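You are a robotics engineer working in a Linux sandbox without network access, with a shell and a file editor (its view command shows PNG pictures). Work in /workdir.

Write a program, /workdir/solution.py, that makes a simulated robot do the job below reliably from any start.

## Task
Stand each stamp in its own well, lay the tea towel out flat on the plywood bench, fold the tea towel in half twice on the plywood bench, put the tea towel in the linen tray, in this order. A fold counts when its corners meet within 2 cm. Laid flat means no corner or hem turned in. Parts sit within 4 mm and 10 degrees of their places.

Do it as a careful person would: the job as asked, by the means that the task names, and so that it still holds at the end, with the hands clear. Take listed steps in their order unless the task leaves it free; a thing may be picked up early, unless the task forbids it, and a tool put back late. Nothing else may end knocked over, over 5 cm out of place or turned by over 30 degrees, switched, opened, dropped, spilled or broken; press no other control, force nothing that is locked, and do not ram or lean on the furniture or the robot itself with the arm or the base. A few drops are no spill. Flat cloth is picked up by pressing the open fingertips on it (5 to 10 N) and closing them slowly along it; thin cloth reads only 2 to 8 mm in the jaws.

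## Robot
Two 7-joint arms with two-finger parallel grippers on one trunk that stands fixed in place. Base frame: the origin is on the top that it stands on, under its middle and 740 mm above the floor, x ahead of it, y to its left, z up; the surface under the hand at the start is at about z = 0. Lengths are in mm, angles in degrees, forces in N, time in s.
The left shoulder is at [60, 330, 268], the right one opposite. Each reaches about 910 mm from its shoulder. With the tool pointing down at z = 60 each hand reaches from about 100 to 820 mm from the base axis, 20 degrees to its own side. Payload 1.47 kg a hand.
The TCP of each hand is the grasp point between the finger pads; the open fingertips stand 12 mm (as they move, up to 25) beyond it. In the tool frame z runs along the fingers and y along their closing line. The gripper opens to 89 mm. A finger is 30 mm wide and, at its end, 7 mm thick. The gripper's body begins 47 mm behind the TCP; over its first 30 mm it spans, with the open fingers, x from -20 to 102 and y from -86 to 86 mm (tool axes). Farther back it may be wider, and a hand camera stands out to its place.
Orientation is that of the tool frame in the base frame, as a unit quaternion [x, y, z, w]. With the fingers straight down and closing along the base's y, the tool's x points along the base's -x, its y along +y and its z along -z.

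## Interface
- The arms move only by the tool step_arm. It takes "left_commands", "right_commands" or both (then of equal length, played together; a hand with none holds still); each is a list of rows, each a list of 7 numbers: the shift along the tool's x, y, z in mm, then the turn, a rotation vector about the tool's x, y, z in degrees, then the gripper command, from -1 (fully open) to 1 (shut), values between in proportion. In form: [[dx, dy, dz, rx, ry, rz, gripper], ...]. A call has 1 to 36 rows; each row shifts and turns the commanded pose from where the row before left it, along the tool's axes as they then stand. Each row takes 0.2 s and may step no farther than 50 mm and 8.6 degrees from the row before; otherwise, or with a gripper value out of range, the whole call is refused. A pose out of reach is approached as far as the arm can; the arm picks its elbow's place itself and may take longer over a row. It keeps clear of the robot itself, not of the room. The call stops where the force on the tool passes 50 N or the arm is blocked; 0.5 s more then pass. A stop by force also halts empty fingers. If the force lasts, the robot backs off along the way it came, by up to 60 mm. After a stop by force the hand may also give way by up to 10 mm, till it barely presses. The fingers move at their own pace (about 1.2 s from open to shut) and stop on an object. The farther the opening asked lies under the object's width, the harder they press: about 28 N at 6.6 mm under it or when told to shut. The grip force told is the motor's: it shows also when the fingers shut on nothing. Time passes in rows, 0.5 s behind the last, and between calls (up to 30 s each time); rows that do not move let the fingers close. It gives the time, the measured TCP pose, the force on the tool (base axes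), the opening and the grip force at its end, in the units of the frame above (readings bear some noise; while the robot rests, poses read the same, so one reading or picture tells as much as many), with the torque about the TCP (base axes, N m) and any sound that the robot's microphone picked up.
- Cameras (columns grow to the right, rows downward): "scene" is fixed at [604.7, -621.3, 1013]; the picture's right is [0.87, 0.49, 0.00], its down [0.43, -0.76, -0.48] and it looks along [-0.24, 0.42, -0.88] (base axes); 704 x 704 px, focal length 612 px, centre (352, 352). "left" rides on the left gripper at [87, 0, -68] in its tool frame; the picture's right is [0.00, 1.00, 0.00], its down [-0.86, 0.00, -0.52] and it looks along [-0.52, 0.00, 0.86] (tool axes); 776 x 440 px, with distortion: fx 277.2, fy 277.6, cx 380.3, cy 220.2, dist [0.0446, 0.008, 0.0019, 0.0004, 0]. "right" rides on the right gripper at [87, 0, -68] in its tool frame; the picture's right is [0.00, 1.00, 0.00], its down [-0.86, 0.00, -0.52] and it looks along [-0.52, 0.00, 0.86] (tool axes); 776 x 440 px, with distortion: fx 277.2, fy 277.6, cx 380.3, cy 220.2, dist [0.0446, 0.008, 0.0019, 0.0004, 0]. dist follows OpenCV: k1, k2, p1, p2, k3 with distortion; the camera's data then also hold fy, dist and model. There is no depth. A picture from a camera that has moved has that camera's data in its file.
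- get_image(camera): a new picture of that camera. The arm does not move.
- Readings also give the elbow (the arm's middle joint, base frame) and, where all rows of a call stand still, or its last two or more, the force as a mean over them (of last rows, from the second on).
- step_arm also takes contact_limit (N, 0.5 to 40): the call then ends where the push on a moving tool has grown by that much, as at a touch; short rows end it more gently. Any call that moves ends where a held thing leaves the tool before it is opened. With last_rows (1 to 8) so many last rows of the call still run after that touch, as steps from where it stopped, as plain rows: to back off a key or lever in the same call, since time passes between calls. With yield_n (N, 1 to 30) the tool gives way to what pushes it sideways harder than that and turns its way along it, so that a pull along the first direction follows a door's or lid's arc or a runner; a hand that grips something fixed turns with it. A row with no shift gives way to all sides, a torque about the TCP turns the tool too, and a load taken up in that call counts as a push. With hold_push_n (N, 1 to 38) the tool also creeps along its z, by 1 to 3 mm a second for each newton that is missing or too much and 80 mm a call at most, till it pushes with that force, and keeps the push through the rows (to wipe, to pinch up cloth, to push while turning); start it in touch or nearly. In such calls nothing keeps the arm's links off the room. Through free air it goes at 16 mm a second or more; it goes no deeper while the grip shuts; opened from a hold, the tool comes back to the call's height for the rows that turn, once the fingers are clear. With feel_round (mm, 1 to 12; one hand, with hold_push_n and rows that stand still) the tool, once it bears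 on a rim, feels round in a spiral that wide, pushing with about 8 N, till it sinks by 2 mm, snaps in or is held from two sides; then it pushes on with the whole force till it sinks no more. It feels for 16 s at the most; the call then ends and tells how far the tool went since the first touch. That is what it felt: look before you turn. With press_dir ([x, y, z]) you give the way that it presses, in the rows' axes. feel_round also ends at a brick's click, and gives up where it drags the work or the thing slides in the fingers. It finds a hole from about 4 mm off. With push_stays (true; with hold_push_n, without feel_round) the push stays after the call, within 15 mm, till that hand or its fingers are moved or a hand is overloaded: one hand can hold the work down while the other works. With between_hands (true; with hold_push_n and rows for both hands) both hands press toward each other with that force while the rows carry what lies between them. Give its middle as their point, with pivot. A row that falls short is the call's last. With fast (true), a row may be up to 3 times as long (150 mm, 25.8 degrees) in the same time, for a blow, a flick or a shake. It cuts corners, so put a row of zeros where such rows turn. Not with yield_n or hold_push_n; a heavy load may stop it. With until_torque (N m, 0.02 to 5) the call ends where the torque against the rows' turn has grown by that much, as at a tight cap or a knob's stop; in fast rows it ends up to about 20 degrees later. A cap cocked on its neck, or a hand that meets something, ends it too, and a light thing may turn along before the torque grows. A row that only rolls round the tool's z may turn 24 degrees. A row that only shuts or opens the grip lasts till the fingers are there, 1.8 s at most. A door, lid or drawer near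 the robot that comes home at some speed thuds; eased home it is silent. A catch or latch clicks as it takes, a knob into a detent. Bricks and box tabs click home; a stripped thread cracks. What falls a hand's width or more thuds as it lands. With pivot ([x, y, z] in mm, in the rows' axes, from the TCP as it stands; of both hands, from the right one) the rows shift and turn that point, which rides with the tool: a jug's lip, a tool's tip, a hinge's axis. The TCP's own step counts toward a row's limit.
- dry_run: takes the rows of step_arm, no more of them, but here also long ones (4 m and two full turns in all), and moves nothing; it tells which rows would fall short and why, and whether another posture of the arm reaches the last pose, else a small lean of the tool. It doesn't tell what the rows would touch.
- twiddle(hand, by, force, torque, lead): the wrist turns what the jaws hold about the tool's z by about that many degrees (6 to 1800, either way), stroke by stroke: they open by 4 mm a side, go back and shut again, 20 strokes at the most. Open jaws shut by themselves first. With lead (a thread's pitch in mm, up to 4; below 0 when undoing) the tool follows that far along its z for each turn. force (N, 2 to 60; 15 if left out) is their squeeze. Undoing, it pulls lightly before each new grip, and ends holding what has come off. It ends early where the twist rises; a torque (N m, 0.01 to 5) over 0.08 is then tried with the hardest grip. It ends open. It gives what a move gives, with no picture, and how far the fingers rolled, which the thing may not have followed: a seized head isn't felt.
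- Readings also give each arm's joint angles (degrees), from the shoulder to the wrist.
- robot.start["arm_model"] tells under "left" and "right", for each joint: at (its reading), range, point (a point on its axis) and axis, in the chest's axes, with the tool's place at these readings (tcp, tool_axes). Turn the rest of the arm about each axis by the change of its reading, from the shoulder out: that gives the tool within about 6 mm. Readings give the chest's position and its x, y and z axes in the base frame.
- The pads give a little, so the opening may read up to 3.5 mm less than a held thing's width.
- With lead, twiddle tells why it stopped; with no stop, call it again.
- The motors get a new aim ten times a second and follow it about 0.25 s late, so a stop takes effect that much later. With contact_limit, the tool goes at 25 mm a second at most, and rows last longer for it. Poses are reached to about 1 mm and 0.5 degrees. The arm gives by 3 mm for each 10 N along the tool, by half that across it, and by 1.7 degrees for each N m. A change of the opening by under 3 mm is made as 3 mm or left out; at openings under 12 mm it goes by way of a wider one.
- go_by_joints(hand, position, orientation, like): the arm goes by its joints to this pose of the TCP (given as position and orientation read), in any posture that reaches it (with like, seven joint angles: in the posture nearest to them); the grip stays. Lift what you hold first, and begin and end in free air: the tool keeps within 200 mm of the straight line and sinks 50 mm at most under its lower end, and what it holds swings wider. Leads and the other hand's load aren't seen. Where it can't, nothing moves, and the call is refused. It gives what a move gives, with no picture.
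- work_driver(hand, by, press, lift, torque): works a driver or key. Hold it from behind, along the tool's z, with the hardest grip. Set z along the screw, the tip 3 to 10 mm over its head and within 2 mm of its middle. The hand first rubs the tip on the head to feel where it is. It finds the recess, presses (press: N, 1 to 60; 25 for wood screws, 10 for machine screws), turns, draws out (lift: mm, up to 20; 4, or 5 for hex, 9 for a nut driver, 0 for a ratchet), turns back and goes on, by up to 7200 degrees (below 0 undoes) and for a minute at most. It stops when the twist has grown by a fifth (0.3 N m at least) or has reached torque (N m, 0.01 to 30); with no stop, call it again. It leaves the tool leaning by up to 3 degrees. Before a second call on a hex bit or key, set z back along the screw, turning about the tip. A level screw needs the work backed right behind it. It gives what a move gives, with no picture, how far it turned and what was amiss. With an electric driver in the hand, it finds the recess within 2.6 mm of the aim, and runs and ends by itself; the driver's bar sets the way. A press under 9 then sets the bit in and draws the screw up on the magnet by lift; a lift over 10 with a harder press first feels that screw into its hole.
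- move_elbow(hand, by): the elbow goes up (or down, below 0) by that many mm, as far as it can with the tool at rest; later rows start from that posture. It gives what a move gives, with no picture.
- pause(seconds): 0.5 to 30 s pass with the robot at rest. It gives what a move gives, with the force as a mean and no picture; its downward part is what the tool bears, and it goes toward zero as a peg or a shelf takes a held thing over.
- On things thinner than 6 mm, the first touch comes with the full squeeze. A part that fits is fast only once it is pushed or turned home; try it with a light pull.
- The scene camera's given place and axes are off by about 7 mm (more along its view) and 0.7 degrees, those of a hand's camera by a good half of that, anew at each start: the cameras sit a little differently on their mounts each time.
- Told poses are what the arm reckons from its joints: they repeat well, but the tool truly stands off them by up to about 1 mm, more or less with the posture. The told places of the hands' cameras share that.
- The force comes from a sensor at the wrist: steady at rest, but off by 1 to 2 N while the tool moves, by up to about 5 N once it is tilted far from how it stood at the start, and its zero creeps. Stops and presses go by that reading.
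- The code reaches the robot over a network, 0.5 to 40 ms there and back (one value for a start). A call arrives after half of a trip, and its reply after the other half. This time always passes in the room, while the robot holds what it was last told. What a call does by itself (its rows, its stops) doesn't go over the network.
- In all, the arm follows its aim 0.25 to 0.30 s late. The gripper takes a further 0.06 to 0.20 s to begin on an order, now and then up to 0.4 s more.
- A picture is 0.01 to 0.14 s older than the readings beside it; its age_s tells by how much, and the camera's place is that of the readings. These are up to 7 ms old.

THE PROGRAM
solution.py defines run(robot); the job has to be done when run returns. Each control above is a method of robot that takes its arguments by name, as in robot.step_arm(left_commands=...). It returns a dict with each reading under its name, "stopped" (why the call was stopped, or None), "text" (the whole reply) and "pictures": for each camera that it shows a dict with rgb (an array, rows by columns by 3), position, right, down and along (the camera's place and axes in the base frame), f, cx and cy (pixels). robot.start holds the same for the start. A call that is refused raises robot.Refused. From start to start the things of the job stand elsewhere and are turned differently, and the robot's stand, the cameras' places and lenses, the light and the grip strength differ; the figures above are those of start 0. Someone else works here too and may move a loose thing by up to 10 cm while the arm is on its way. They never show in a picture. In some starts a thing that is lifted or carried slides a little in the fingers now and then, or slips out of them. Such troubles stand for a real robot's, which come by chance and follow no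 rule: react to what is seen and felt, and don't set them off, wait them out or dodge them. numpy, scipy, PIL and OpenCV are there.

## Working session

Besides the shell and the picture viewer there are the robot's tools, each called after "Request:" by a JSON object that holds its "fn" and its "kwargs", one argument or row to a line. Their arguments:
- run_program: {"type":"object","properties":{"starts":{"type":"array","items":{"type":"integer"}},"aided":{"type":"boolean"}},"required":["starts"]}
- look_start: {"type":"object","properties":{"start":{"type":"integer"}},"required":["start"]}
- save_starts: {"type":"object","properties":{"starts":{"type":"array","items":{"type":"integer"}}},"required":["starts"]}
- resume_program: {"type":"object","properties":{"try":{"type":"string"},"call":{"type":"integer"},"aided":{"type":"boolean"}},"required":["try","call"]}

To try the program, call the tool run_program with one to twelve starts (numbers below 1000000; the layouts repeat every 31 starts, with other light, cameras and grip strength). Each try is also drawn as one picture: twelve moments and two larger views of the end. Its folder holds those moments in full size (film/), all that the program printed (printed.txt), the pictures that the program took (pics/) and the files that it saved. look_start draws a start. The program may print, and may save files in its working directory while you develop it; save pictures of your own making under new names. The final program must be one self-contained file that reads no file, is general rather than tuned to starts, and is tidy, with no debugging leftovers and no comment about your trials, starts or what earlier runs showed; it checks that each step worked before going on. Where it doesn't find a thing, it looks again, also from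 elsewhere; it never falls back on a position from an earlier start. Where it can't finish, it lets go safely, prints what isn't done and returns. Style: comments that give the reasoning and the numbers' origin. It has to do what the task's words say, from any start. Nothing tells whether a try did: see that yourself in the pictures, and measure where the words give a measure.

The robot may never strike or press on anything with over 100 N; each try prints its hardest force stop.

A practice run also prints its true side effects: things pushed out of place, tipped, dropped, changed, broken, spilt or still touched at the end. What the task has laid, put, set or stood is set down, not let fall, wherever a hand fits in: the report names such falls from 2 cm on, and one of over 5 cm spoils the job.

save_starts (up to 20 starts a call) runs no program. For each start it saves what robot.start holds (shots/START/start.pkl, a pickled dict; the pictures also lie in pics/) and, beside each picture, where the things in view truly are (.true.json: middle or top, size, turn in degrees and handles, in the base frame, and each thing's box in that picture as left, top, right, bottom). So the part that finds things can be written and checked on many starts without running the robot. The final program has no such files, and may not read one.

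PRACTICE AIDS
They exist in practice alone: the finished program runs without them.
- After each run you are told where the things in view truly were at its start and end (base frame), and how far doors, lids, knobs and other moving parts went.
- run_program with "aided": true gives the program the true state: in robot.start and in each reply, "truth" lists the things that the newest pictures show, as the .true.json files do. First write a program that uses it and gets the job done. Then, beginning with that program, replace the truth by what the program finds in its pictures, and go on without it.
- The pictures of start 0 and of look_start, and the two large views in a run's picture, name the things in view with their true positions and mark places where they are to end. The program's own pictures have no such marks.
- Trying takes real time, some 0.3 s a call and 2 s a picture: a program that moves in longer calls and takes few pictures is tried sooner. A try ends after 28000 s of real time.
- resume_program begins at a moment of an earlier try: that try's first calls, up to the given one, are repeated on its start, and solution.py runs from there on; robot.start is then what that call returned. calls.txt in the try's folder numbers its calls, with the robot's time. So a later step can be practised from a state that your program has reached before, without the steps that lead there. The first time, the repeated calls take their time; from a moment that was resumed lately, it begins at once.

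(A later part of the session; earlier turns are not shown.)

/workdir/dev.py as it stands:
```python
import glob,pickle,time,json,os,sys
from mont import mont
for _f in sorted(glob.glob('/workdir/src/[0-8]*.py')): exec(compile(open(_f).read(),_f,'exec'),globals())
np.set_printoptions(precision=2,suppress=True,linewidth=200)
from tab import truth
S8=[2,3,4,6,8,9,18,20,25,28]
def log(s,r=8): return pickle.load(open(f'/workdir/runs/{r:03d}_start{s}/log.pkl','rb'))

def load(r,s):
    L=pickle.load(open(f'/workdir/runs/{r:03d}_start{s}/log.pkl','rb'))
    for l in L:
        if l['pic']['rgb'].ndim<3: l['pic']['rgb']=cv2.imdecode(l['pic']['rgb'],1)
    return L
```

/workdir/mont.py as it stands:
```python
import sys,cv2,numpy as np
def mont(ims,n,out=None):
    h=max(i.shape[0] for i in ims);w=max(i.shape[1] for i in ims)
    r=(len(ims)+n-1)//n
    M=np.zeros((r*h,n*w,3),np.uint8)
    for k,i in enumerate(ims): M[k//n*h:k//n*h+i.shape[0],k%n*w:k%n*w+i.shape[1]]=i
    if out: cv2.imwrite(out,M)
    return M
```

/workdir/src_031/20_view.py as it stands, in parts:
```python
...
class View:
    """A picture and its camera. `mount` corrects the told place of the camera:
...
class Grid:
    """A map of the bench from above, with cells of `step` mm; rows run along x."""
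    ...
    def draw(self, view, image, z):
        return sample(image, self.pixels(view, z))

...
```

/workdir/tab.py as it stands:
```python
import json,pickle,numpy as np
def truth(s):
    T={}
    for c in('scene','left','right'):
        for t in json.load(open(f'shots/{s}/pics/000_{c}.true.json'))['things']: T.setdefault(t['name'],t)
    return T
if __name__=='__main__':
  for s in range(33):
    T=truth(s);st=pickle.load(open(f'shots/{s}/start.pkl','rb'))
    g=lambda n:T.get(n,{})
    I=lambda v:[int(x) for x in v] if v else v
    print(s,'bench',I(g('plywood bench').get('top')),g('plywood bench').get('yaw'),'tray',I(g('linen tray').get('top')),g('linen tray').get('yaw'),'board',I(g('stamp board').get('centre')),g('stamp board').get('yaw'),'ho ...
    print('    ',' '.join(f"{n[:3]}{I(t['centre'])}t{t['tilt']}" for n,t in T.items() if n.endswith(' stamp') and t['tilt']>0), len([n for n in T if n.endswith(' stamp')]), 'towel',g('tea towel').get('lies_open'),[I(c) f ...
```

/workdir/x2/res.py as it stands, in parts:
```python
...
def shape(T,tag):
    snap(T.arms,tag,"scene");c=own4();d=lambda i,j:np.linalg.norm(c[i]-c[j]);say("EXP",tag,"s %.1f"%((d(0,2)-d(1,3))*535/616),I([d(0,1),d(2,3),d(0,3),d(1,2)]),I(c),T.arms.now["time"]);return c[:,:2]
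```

View /workdir/v/a.jpg

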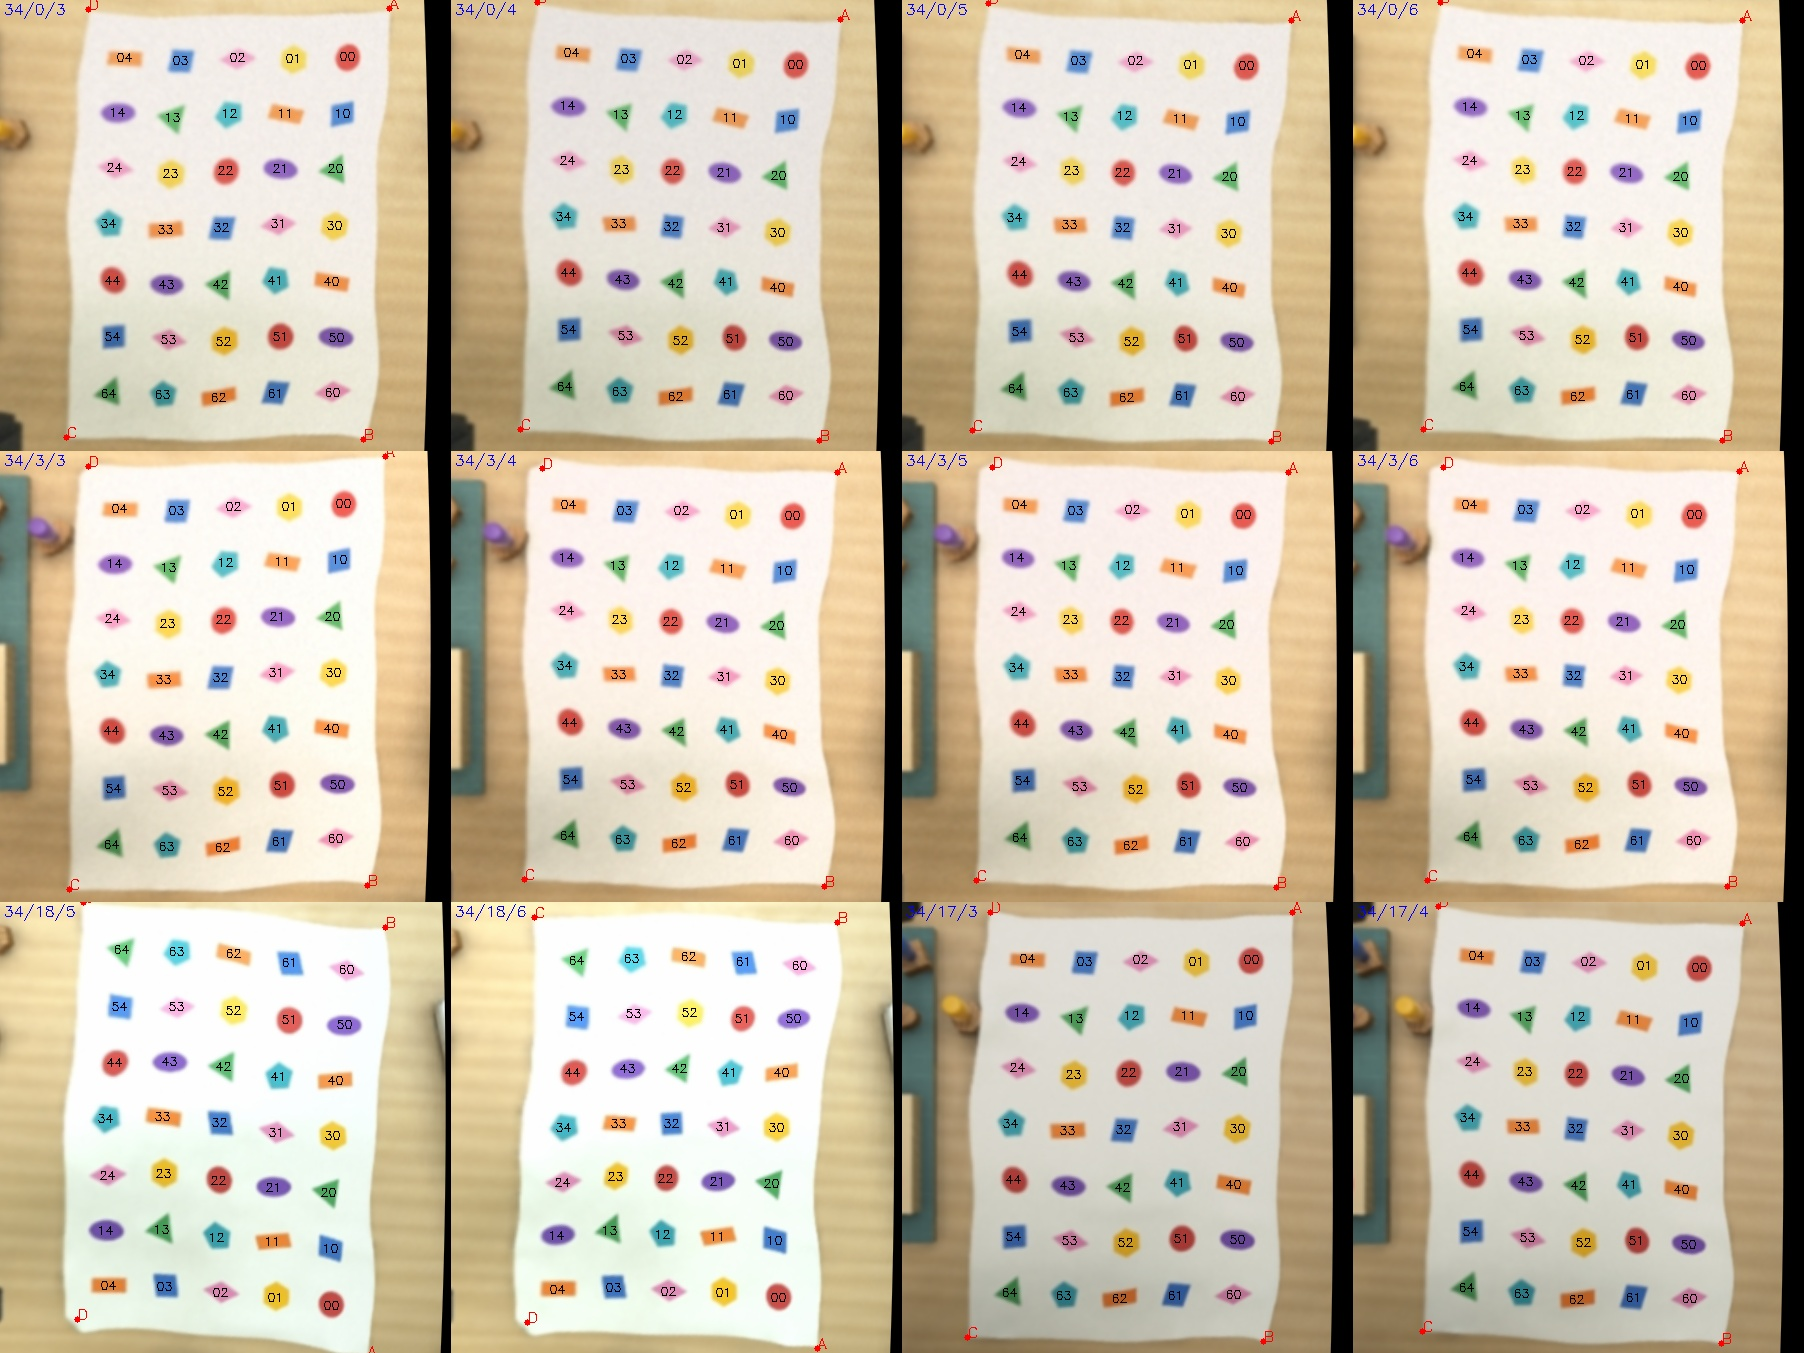

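```bash
cd /workdir; cat > p2.py <<'E'
from dev import *
r=int(sys.argv[1])
for s in map(int,sys.argv[2].split(',')):
    L=load(r,s);k=[i for i,l in enumerate(L) if l.get('tag')=='apex']
    if not k: continue
    o=[]
    for l in L[:k[0]]:
        t=l['truth'].get('tea towel')
        if t and l.get('tag') in ('S','hover','out','held','hang'):
            c=np.array(t['own_corners']);d=lambda i,j:np.linalg.norm(c[i]-c[j])
            if min(d(0,1),d(2,3))>400: o.append('%s@%d:%.0f(%d,%d)'%(l['tag'],l['now']['time'],(d(0,2)-d(1,3))*.87,d(0,1),d(2,3)))
    print(s,*o[-11:])
E
python3 p2.py 34 0,17,1,22,6,12,10; python3 p2.py 31 3,7,10,22,27,12
```

```text
0 S@209:23(440,437) hover@221:23(440,437) S@237:-1(430,436) hover@249:-1(430,436) S@263:-2(430,436) hover@275:-2(430,436) S@289:-2(429,436) hover@300:-2(429,436) out@310:-0(436,437) held@329:-0(434,434) hang@339:8(438,435)
17 hang@147:24(433,424) S@174:19(435,431) hover@187:19(435,431) S@201:23(438,434) hover@213:23(438,434) S@227:-2(429,434) hover@238:-2(429,434) out@248:-3(428,434) held@260:5(433,431) hang@271:5(437,438)
1 S@222:23(437,438) hover@233:23(437,438) S@249:0(432,439) hover@259:0(432,439) S@273:-1(431,438) hover@284:-1(431,438) S@297:-1(431,439) hover@308:-1(431,439) out@318:-0(435,436) held@330:2(433,436) hang@342:5(436,438)
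22 S@220:25(439,438) hover@231:25(439,438) S@246:-2(430,435) hover@257:-2(430,435) S@270:-3(429,436) hover@281:-3(429,436) S@294:-3(429,436) hover@305:-3(429,436) out@315:3(434,431) held@326:1(432,433) hang@337:11(438,437)
6 S@230:26(438,431) hover@243:26(438,431) S@259:-0(429,432) hover@272:-0(429,432) S@287:-1(427,434) hover@299:-1(427,434) S@314:-1(426,435) hover@326:-1(426,435) out@336:2(433,435) held@348:5(434,433) hang@359:12(435,432)
12 hang@221:28(434,433) S@250:23(436,432) hover@264:23(436,432) S@283:24(439,436) hover@295:24(439,436) S@311:-3(427,432) hover@322:-3(427,432) out@333:-5(428,435) held@345:3(436,432) hang@355:7(438,438)
10 hang@256:20(430,428) S@284:19(434,431) hover@297:19(434,431) S@316:20(436,435) hover@329:20(436,435) S@344:-5(426,432) hover@354:-5(426,432) out@364:-8(423,433) held@376:-1(433,432) hang@387:5(436,432)
3 hang@455:35(433,410) S@483:28(434,419) hover@496:28(434,419) S@515:26(437,427) hover@528:26(437,427) S@543:6(431,425) hover@554:6(431,425) out@564:8(424,418) held@577:13(434,420) hang@587:24(435,418)
7 hang@463:28(434,422) S@492:19(432,437) hover@508:19(432,437) S@521:21(439,436) hover@532:21(439,436) S@546:3(433,435) hover@557:3(433,435) out@567:0(429,435) held@579:3(434,435) hang@590:9(437,434)
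10 hang@446:22(433,425) hang@547:19(436,431) S@576:14(440,427) hover@589:14(440,427) S@609:19(438,438) hover@619:19(438,438) S@634:1(437,433) hover@645:1(437,433) out@655:2(427,423) held@667:2(437,437) hang@678:10(431,435)
22 hang@508:26(434,438) hang@613:27(436,438) S@642:9(437,425) hover@654:9(437,425) S@668:21(439,441) hover@680:21(439,441) S@694:1(437,434) hover@705:1(437,434) out@715:3(432,434) held@727:2(436,437) hang@739:8(437,439)
27 hang@463:24(433,432) S@491:23(439,434) hover@506:23(439,434) S@519:23(438,437) hover@529:23(438,437) S@543:5(435,435) hover@555:5(435,435) out@565:10(434,429) held@577:6(436,436) hang@589:11(437,435)
12 hang@420:20(434,433) S@449:15(431,438) hover@464:15(431,438) S@479:19(439,436) hover@490:19(439,436) S@505:4(435,438) hover@517:4(435,438) out@527:-5(423,440) held@539:6(432,438) hang@550:13(436,437)
```

```bash
cd /workdir; cat > v2.py <<'E'
# v2.py RUN starts corner : zoom on a corner in every S picture
from dev import *
r=int(sys.argv[1]);k='ABCD'.index(sys.argv[3]);ims=[];H=60;n=int(sys.argv[4]) if len(sys.argv)>4 else 6
for s in map(int,sys.argv[2].split(',')):
    L=load(r,s);S=[l for l in L if l.get('tag') in('S','out') ][:n]
    for l in S:
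        t=l['truth']['tea towel'];c=np.array(t['own_corners'][k]);G=Grid(c[:2]-H,c[:2]+H,2*H/(1800//n))
        v=View(l['pic'],l.get('mount',np.zeros(6)));im=np.ascontiguousarray(np.uint8(G.draw(v,v.rgb,2.))[::-1,::-1,::-1]);cv2.circle(im,(im.shape[1]//2,)*2,3,(0,0,255),-1)
        cv2.putText(im,'%d %s z%d'%(s,l['tag'],c[2]),(3,14),0,.5,(255,0,0));ims.append(im)
    ims+=[ims[-1]*0]*(n-len(S))
mont(ims,n,'v/a.jpg')
E
python3 v2.py 34 3,18,17,0,6,22 D 7
```

```text
(no output)
```

View /workdir/v/a.jpg

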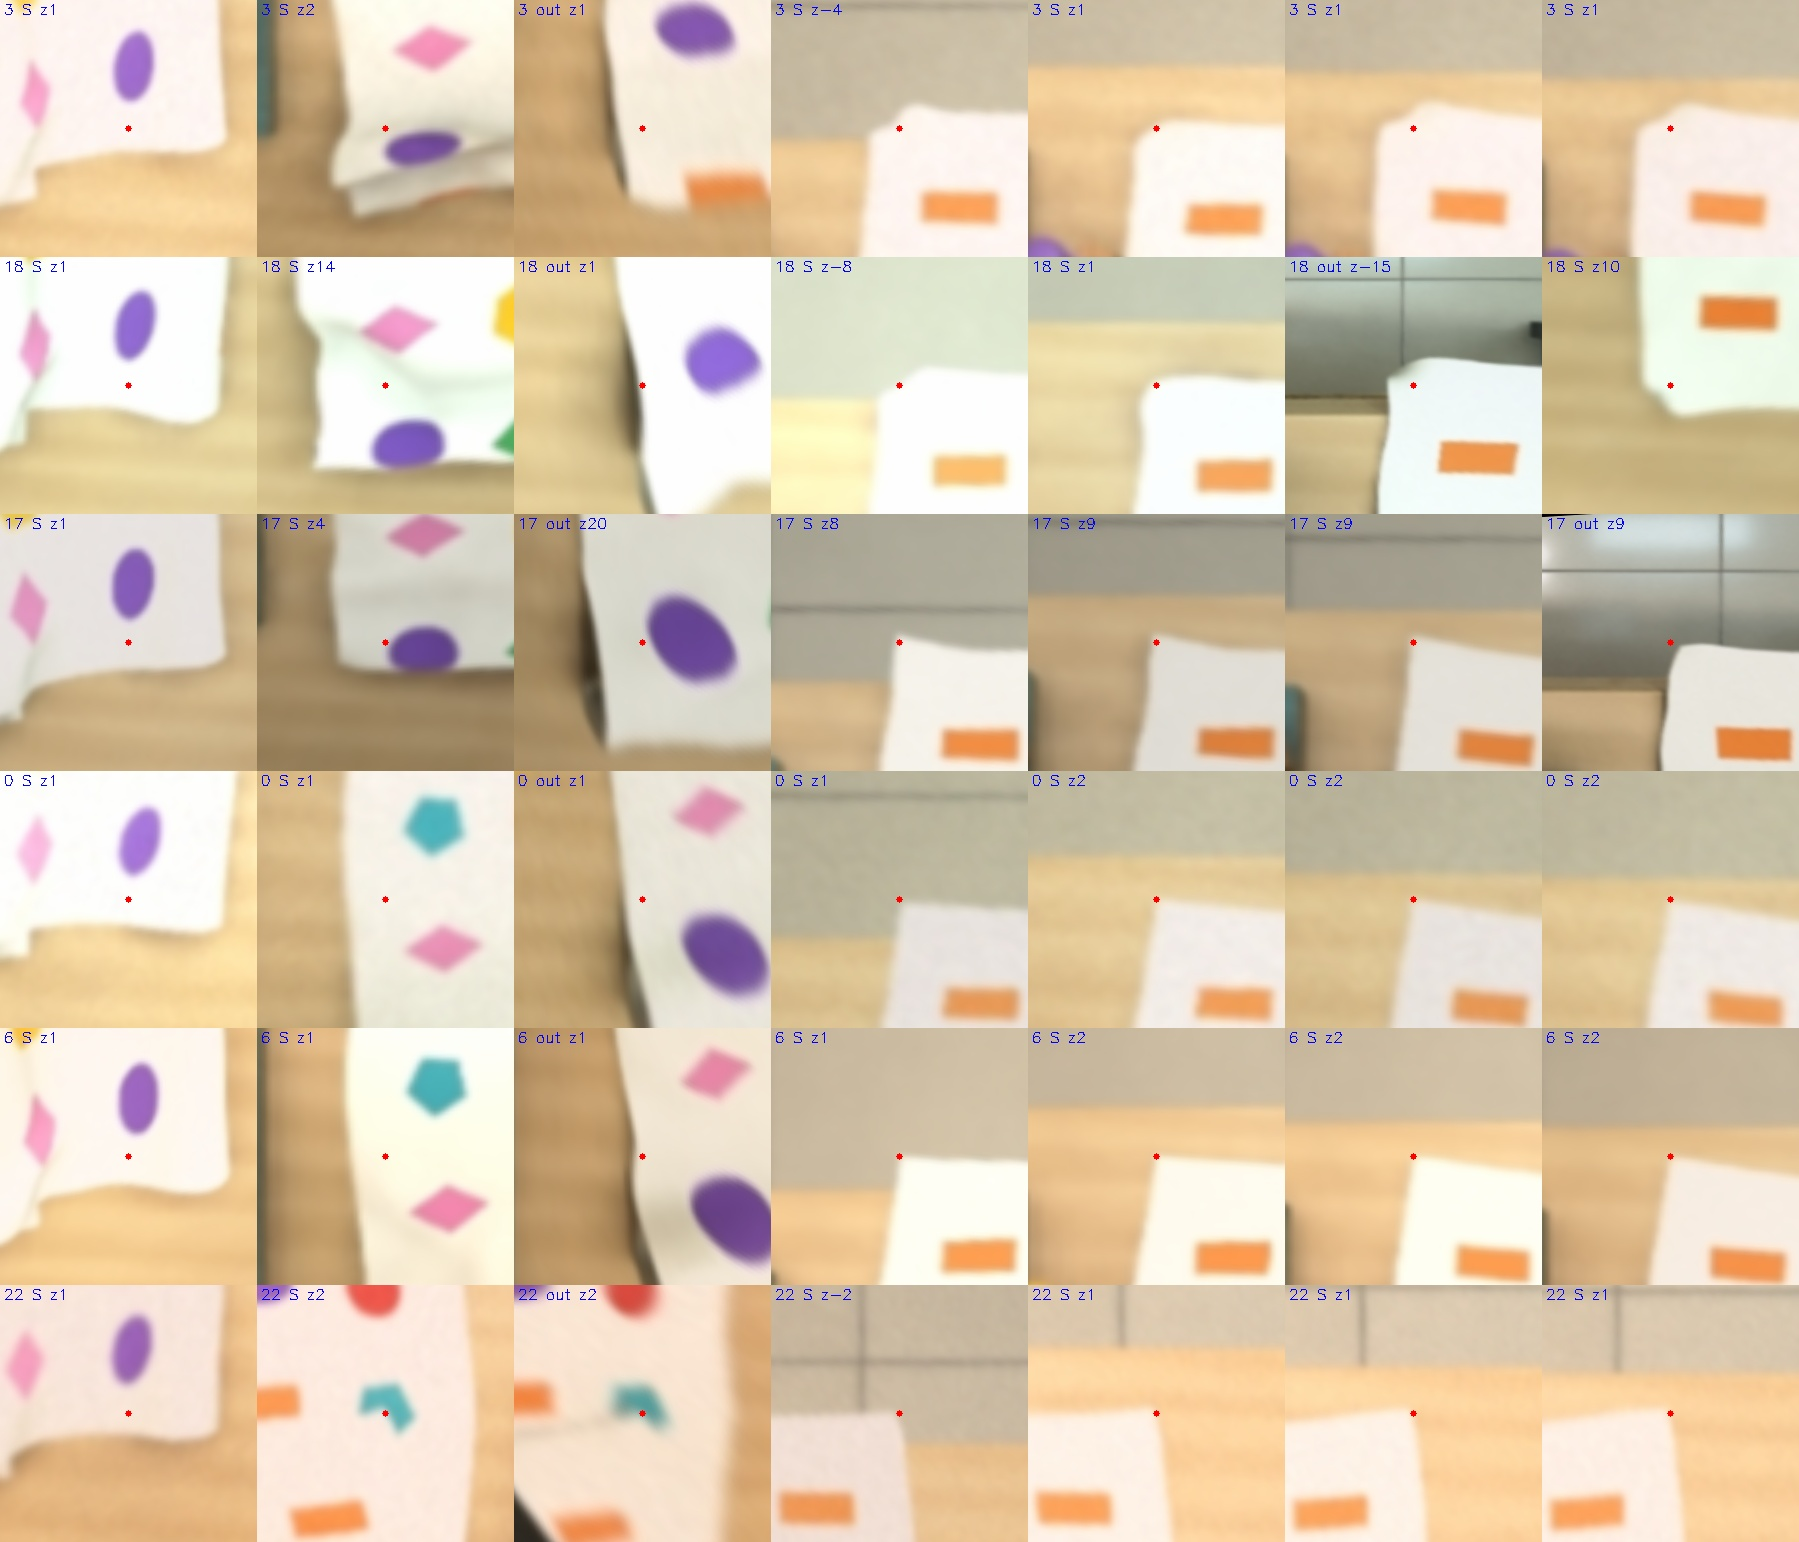

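```bash
cd /workdir && wc -l src/* && cat src/00_head.py src/05_debug.py src/10_geom.py src/50_arms.py
```

```text
     3 src/00_head.py
    52 src/05_debug.py
   101 src/10_geom.py
   166 src/20_view.py
   140 src/30_holder.py
   240 src/40_stamp.py
   213 src/50_arms.py
   389 src/60_stamps.py
   339 src/70_towel.py
   247 src/75_cloth.py
   443 src/80_job.py
    31 src/90_main.py
  2364 total
import cv2
import numpy as np
from scipy.spatial.transform import Rotation
import pickle, time  #DBG
np.set_printoptions(precision=1, suppress=True, linewidth=200)  #DBG
LOG, NOTES, TRUTH = [], [], {}  #DBG
def note(*a): NOTES.append(" ".join(map(str, a)))  #DBG
def say(*a): note(*a); print(*a)  #DBG
def remember(**k): LOG[-1].update(k)  #DBG
def picture(arms, c): arms.robot.get_image(camera=c)  #DBG
def trace(arms, hands): note("     t", arms.now["time"], "#%d" % arms.robot.calls, *["%s%s w%s F%s E%s" % (h[0], np.round(arms.pose(h)[:6], 1).tolist(), arms.width(h), arms.force(h).tolist(), np.int32(arms.now[h + "_elbow"]).tolist()) for h in hands], arms.now["stopped"] or "")  #DBG
def compare(s):  #DBG
    t = TRUTH.get(NAMES[s.k] + " stamp")  #DBG
    if t: note("  truth", NAMES[s.k], s.point([-5.25 * (s.k == 2), 0, 26]) - t["centre"], t["tilt"], round(s.tilt), round(nearest(bearing(s.axes[:, 0]) - t["yaw"] - [0, 0, 30, 30, 90, 90, 90, -18][s.k], 0, SYMMETRY[s.k]), 1))  #DBG
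class Spy:  #DBG
    def __init__(self, r): self.r, self.start, self.Refused, self.calls, self.last = r, r.start, r.Refused, 0, r.start  #DBG
    def __getattr__(self, name):  #DBG
        def call(**k):  #DBG
            self.calls += 1  #DBG
            if self.last["time"] > X["until"]: raise TimeoutError  #DBG
            out = getattr(self.r, name)(**k)  #DBG
            if name == "get_image":  #DBG
                T = {t["name"]: t for t in out.get("truth") or []}  #DBG
                TRUTH.update(T)  #DBG
                pic = dict(out["pictures"][k["camera"]])  #DBG
                pic["rgb"] = cv2.imencode(".png", np.ascontiguousarray(pic["rgb"]), [cv2.IMWRITE_PNG_COMPRESSION, 1])[1]  #DBG
                LOG.append(dict(cam=k["camera"], pic=pic, truth=T, call=self.calls, now={a: b for a, b in self.last.items() if a not in ("pictures", "truth", "arm_model")}))  #DBG
                note("     pic", len(LOG) - 1, k["camera"])  #DBG
            elif name != "dry_run": self.last = out  #DBG
            return out  #DBG
        return call  #DBG
    def save(self):  #DBG
        pickle.dump(LOG, open("log.pkl", "wb")); open("notes.txt", "w").write("\n".join(NOTES) + "\n")  #DBG
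X = dict(over=372, past=8, F1=(11, -14, 8, 3), F2=(32, -12, 4, 1), until=1000)  #DBG
def tw(tag, **k):  #DBG
    t = TRUTH.get("tea towel"); remember(tag=tag, **k); note("  TRUTH", tag, t and (t["lies_open"], t["top_z"], np.int32(t["own_corners"]).tolist()))  #DBG
def snap(arms, tag, cam): picture(arms, cam); tw(tag)  #DBG
def gaps():  #DBG
    t = TRUTH.get("tea towel")  #DBG
    if t: c = np.array(t["own_corners"]); return [int(np.linalg.norm(c[i] - c[j])) for i, j in ((0, 1), (2, 3), (0, 3), (1, 2), (0, 2), (1, 3))]  #DBG
def I(a): return str(np.int32(np.round(a)).tolist()).replace(" ", "")  #DBG
def own4(): return np.array(TRUTH["tea towel"]["own_corners"] if "tea towel" in TRUTH else np.zeros((4, 3)), float)  #DBG
def arcs(job):  #DBG
    c = own4(); d = c[:, 0] - job.front; c[:, 0] = np.where((d > -3) & (c[:, 2] < 0), np.hypot(d, c[:, 2] - 1), d); return c  #DBG
def near_true(job, points, low=0):  #DBG
    c = arcs(job) + [job.front, 0, 0]; c[:, 0] += 999 * low * (c[:, 2] > 40); return np.array([c[np.linalg.norm(c[:, :2] - p, axis=1).argmin(), :2] for p in points])  #DBG
def order(job, far, near): c = own4(); X["order"] = [np.linalg.norm(c[:, :2] - p, axis=1).argmin() for p in (near[0], far[0], far[1], near[1])]  #DBG
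def jaws(arms):  #DBG
    for h in (LEFT, RIGHT): j = (own4() - arms.tip(h)) @ tool_axes(arms.pose(h)); note("EXP jaws", h[0], arms.width(h), I(j[np.linalg.norm(j, axis=1) < 70]))  #DBG
def report(job, tag, u, v):  #DBG
    c = (arcs(job) if tag == "F1" else own4())[X["order"]]; c = np.column_stack([c[:, :2] @ np.array([u, v]).T, c[:, 2]])  #DBG
    if tag == "F1": say("EXP F1 left", I(c[1] - c[0]), "right", I(c[2] - c[3]))  #DBG
    else: say("EXP", tag, "D", I(c[0] - c[1]), "A", I(c[2] - c[1]), "B", I(c[3] - c[1]), "MAX", gaps() and max(gaps()))  #DBG
def pair_error(points):  #DBG
    c = own4()[:, :2]; return [c[np.argsort(np.linalg.norm(c - p, axis=1))[:2]].mean(0) - p for p in points]  #DBG


# ---------------------------------------------------------------- geometry

def unit(v):
    v = np.asarray(v, float)
    return v / np.maximum(np.linalg.norm(v, axis=-1, keepdims=True), 1e-9)


def heading(deg):
    return np.array([np.cos(np.radians(deg)), np.sin(np.radians(deg))])


def bearing(v):
    return float(np.degrees(np.arctan2(v[1], v[0])))


def nearest(angle, to, period=360.0):
    """The angle, shifted by whole periods, that lies nearest to another."""
    return to + (angle - to + period / 2) % period - period / 2


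def turned(points, deg):
    c, s = heading(deg)
    return np.asarray(points, float) @ np.array([[c, s], [-s, c]])


def at_height(points, z):
    points = np.asarray(points, float)
    return np.concatenate([points, np.broadcast_to(z, points.shape[:-1])[..., None]], -1)


def spin(vector):
    """Rotation matrix of a rotation vector in degrees."""
    return cv2.Rodrigues(np.radians(np.asarray(vector, float)))[0]


def ring(count, rx, ry, first=0.0):
    a = np.radians(first + np.arange(count) * 360.0 / count)
    return np.stack([rx * np.cos(a), ry * np.sin(a)], -1)


def rectangle(length, width):
    return np.array([[1, 1], [-1, 1], [-1, -1], [1, -1]]) * [length / 2, width / 2]


def grown(polygon, by):
    """A convex, counter-clockwise polygon with every side moved outward."""
    side = unit(np.roll(polygon, -1, 0) - polygon)
    after = np.stack([side[:, 1], -side[:, 0]], -1)
    before = np.roll(after, 1, 0)
    return polygon + by * (after + before) / (1 + (after * before).sum(1, keepdims=True))


def along_edges(starts, ends, step):
    """Points about a step apart on straight edges: points, directions, edge numbers."""
    counts = np.maximum(1, np.round(np.linalg.norm(ends - starts, axis=1) / step)).astype(int)
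    edge = np.repeat(np.arange(len(counts)), counts)
    share = (np.arange(len(edge)) - (np.cumsum(counts) - counts)[edge] + 0.5) / counts[edge]
    span = (ends - starts)[edge]
    return starts[edge] + share[:, None] * span, unit(span), edge


def outline(polygon, step):
    return along_edges(polygon, np.roll(polygon, -1, 0), step)[:2]


def box_distance(points, box):
    """Distance from points to a box (middle, yaw, size) seen from above; below 0 inside it."""
    middle, yaw, size = box
    over = np.abs(turned(np.asarray(points)[..., :2] - middle, -yaw)) - np.asarray(size) / 2
    return np.linalg.norm(np.maximum(over, 0), axis=-1) + np.minimum(over.max(-1), 0)


def within(points, polygon, margin=0.0):
    """Which points lie in a convex, counter-clockwise polygon that has grown by `margin`."""
    side = unit(np.roll(polygon, -1, 0) - polygon)
    offset = points[..., None, :] - polygon
    return (offset[..., 0] * side[:, 1] - offset[..., 1] * side[:, 0]).max(-1) < margin


def hull_of(points):
    """Numbers of the points that form their convex hull, counter-clockwise."""
    return cv2.convexHull(np.float32(points), returnPoints=False).ravel()


def crossing(origins, directions):
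    """The point nearest to several rays."""
    flat = [np.eye(3) - np.outer(d, d) for d in directions]
    return np.linalg.lstsq(np.concatenate(flat), np.concatenate([f @ o for f, o in zip(flat, origins)]),
                           rcond=None)[0]


def solve(residuals, start, rounds=3):
    """Gauss-Newton on a few parameters that are all of the order of mm and degrees."""
    x = np.array(start, float)
    for _ in range(rounds):
        r = residuals(x)
        jacobian = np.stack([(residuals(x + 0.01 * e) - r) / 0.01 for e in np.eye(len(x))], 1)
        x -= np.linalg.solve(jacobian.T @ jacobian + 1e-4 * np.eye(len(x)), jacobian.T @ r)
    return x


# ---------------------------------------------------------------- the arms

LEFT, RIGHT = "left", "right"
SHOULDER = {LEFT: np.array([60.0, 330.0]), RIGHT: np.array([60.0, -330.0])}
SHOULDER_HEIGHT = 268.0
WRIST, WRIST_OFFSET = 247.0, 76.0  # the wrist's bend lies that far behind the TCP and beside the tool's axis
DOWN = np.diag([-1.0, 1.0, -1.0])  # the tool's axes with the fingers straight down, at yaw 0
WIDE = 89.0                        # the gripper's full opening
TIP = 24.5                         # from the TCP to the ends of nearly shut fingers
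CAMERA = np.array([87.0, 0.0, -68.0])  # the hand camera in the tool's axes


class Trouble(Exception):
    """A step didn't go as planned. The caller looks again and tries anew."""


def pose(point, yaw, opening, pitch=0.0, roll=0.0):
    """A hand's pose as seven numbers that can be interpolated. The camera looks along the yaw's
    heading from behind the fingers; a pitch above 0 leans the hand over with the camera on top."""
    return np.array([*point, yaw, pitch, roll, opening], float)


def tool_axes(p):
    return Rotation.from_euler("ZYX", p[3:6], degrees=True).as_matrix() @ DOWN


def pose_of(position, axes, about_yaw, opening):
    yaw, pitch, roll = Rotation.from_matrix(axes @ DOWN).as_euler("ZYX", degrees=True)
    return pose(position, nearest(yaw, about_yaw), opening, pitch, roll)


def changed(p, z=None, opening=None, up=0.0, back=0.0):
    """A pose at another height or opening, raised, or drawn back along the fingers."""
    p = p.copy()
    p[:3] += np.array([0, 0, up]) - back * tool_axes(p)[:, 2]
    p[2] = p[2] if z is None else z
    p[6] = p[6] if opening is None else opening
    return p


def finger_length(opening):
    """From the TCP to the fingertips, which swing on an arc as they close."""
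    return 12 + (TIP - 11.5) * np.sqrt(max(1 - (opening / WIDE) ** 2, 0))


def easy_yaw(hand, point):
    """The yaw at which the wrist is in the middle of its 175 degrees to either side."""
    return bearing(np.asarray(point)[:2] - SHOULDER[hand]) - 180


def tip_pose(hand, tip, yaw, opening, lean=(0.0, 0.0), level=False):
    """The pose with the fingertips at a point. The hand's top leans by `lean` (degrees toward x and y), and
    by as much more as the arm needs: upper arm and forearm make 649 mm, the elbow folds no tighter than
    to 245 mm, and with a high wrist nearer than 300 mm it would stick out behind, at the wall.
    With `level` the hand only leans so that both fingertips stay equally high."""
    away = tip[:2] - SHOULDER[hand]
    toward = heading(yaw) if level else unit(away) if np.linalg.norm(away) > 450 else heading(0)
    for more in sorted(range(-40, 41), key=abs):
        axes = spin(np.cross([0, 0, 1], [*lean + more * toward, 0])) @ tool_axes(pose([0, 0, 0], yaw, 0))
        wrist = tip - (TIP + WRIST) * axes[:, 2] - [*SHOULDER[hand], SHOULDER_HEIGHT]
        along = wrist @ axes[:, 2]
        stretch = np.hypot(np.sqrt(wrist @ wrist - along ** 2) - WRIST_OFFSET, along)
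        if np.hypot(*wrist[:2]) > 245 + 55 * ramp(wrist[2], 0, 180) and stretch < 635:
            break
    return pose_of(tip - TIP * axes[:, 2] + [0, 0, 15 * abs(axes[2, 0])], axes, yaw, opening)


class Arms:
    """Both arms, moved by poses. step_arm counts from the pose last commanded, and its readings
    scatter by 0.3 mm, so that pose is kept here and only drawn a little toward each reading."""

    def __init__(self, robot):
        self.robot, self.now = robot, robot.start
        self.mount = {hand: np.zeros(6) for hand in SHOULDER}
        self.poses = {hand: self.reading(hand, self.width(hand)) for hand in SHOULDER}

    def width(self, hand):
        return self.now[hand + "_gripper_width"]

    def force(self, hand):
        return np.array(self.now[hand + "_force"], float)

    def pose(self, hand):
        return self.poses[hand].copy()

    def tip(self, hand):
        return changed(self.pose(hand), back=-TIP)[:3]

    def reading(self, hand, opening):
        """The measured pose, with the yaw counted on through full turns as the wrist has it."""
        position = self.now[hand + "_position"]
        wrist = self.now[hand + "_joint angles"][6] * (1 if hand == LEFT else -1)
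        axes = Rotation.from_quat(self.now[hand + "_orientation"]).as_matrix()
        return pose_of(position, axes, easy_yaw(hand, position) + wrist, opening)

    def step(self, paths, **options):
        """One call of step_arm. Returns None on arrival, or else why it ended early."""
        self.now = self.robot.step_arm(
            **{hand + "_commands": self.rows(hand, path) for hand, path in paths.items()}, **options)
        ended, pressing = self.now["stopped"], "hold_push_n" in options
        for hand, path in paths.items():
            off = self.reading(hand, path[-1][6]) - path[-1]
            off[3] = off[3] if abs(off[3]) < 270 else nearest(off[3], 0)
            if not (ended or pressing) and (np.linalg.norm(off[:3]) > 8 or np.abs(off[3:6]).max() > 5):
                ended = "the %s arm fell short" % hand
            self.poses[hand] = path[-1] + off * (1.0 if ended or pressing else 0.25)
        trace(self, paths)  #DBG
        return ended

    def rows(self, hand, poses):
        here = self.pose(hand)
        position, axes, rows = here[:3], tool_axes(here), []
        for p in poses:
            shift = (p[:3] - position) @ axes
            turn = Rotation.from_matrix(axes.T @ tool_axes(p)).as_rotvec(degrees=True)
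            shift *= 49.5 / max(49.5, np.linalg.norm(shift))
            turn *= 8.55 / max(8.55, np.linalg.norm(turn))
            rows.append(np.round([*shift, *turn, np.clip(1 - 2 * p[6] / WIDE, -1, 1)], 4).tolist())
            position, axes = position + axes @ shift, axes @ spin(turn)
        return rows

    def between(self, paths, step):
        """Rows of all these hands' poses, up to `step` mm and a row's turn apart."""
        points = np.array([[self.pose(hand), *path] for hand, path in paths.items()]).swapaxes(0, 1)
        poses = []
        for start, change in zip(points, np.diff(points, axis=0)):
            rows = int(np.ceil(max(1, np.linalg.norm(change[:, :3], axis=1).max() / step,
                                   np.abs(change[:, 3:6]).sum(1).max() / 8.4) - 1e-6))
            poses += [start + change * (row + 1) / rows for row in range(rows)]
        return np.array(poses)

    def move(self, paths, step=45.0, **options):
        """Take one hand or both through lists of poses, at up to `step` mm a row.
        Returns None on arrival, or else why the move ended early."""
        poses = self.between(paths, step)
        for first in range(0, len(poses), 35):
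            part = poses[first:first + 35]
            if not options:
                part = np.concatenate([part, part[-1:]])  # a row of rest lets the late arm catch up
            ended = self.step({hand: part[:, i] for i, hand in enumerate(paths)}, **options)
            if ended and not self.now["stopped"]:  # an arm that only lagged gets there with a second call
                note("     short", self.now["text"][:200].replace("\n", " "))  #DBG
                here = np.array([self.pose(hand) for hand in paths])
                part = part[np.abs(part - here)[..., :6].sum((1, 2)).argmin():]
                ended = self.step({hand: part[:, i] for i, hand in enumerate(paths)}, **options)
            if ended:
                return ended
        return None

    def raise_elbow(self, hand):
        """As the wrist turns, the elbow drifts sideways, toward the walls. At its highest it is back in line."""
        here = self.pose(hand)
        reach = (here[:3] - WRIST * tool_axes(here)[:, 2])[:2] - SHOULDER[hand]
        elbow = self.now[hand + "_elbow"][:2] - SHOULDER[hand]
        aside = turned(elbow, -bearing(reach))[1]
        if abs(aside) > 50 or hand == LEFT and min(aside, elbow[1]) > 18:  # the nearest wall is on the left
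            before = self.now[hand + "_elbow"]  #DBG
            self.now = self.robot.move_elbow(hand=hand, by=150)
            note("     elbow", hand, int(aside), before, self.now[hand + "_elbow"], self.reading(hand, here[6]) - here, self.now["time"])  #DBG

    def wound(self, hand):
        """An elbow that has swung round the shoulder leaves the first and third joints turned against each other."""
        return abs(self.now[hand + "_joint angles"][2]) > 55

    def unwind(self, hand, aim):
        """Go by the joints to an upright pose, in the posture that has the elbow above the shoulder."""
        easy, sign = easy_yaw(hand, aim), 1 if hand == LEFT else -1
        try:
            self.now = self.robot.go_by_joints(
                hand=hand, position=aim[:3].tolist(), orientation=Rotation.from_matrix(tool_axes(aim)).as_quat().tolist(),
                like=[-sign * (easy + 180), -10, 0, 120, 0, 70, sign * (aim[3] - easy)])
        except self.robot.Refused as refusal:
            say("EXP refused", refusal)  #DBG
            return
        self.poses[hand] = self.reading(hand, self.pose(hand)[6])
        note("EXP unwound", hand, self.now[hand + "_joint angles"]); trace(self, [hand])  #DBG

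    def go(self, paths, step=45.0):
        """A move through free air, which has to arrive. The elbow drifts by 1 mm for each degree of a turn
        or each 6 mm sideways, so a long move is made in parts."""
        poses = self.between(paths, step)
        swing = np.cumsum((np.abs(np.diff(poses, axis=0, prepend=poses[:1])) * [0, 1 / 6, 0, 1, 0, 0, 0]).max((1, 2)))
        parts = int(swing[-1] // (65 if LEFT in paths else 110)) + 1
        for part in np.split(poses, np.searchsorted(swing, swing[-1] * np.arange(1, parts) / parts)):
            for i, hand in enumerate(paths):
                if np.abs(part[:, i] - self.pose(hand))[:, :4].max() > 50:
                    self.raise_elbow(hand)
            stopped = self.move({hand: part[:, i] for i, hand in enumerate(paths)}, step)
            if stopped:
                raise Trouble(stopped)

    def grip(self, openings, **options):
        """Move only the fingers; such a row lasts till they are there."""
        self.step({hand: [changed(self.pose(hand), opening=opening)] for hand, opening in openings.items()},
                  **options)

    def travel(self, hand, aim, height):
        """Up to a height that clears everything, across, and down to a pose."""
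        here = self.pose(hand)
        self.go({hand: [changed(here, z=max(here[2], height)), changed(aim, z=max(aim[2], height)), aim]})

    def look(self, hand):
        """A picture of the hand's camera, in which the places of its own fingers are known."""
        view = View(self.robot.get_image(camera=hand)["pictures"][hand], self.mount[hand])
        here, half = self.pose(hand), self.width(hand) / 2
        tip = finger_length(2 * half)
        for side in (-1, 1):
            finger = [[x, side * y, z] for x in (-15, 15) for y, z in
                      ((half, tip), (half + 9, tip), (half, -30), (half + 30, -30))]
            view.cover(here[:3] + finger @ tool_axes(here).T)
        return view
```

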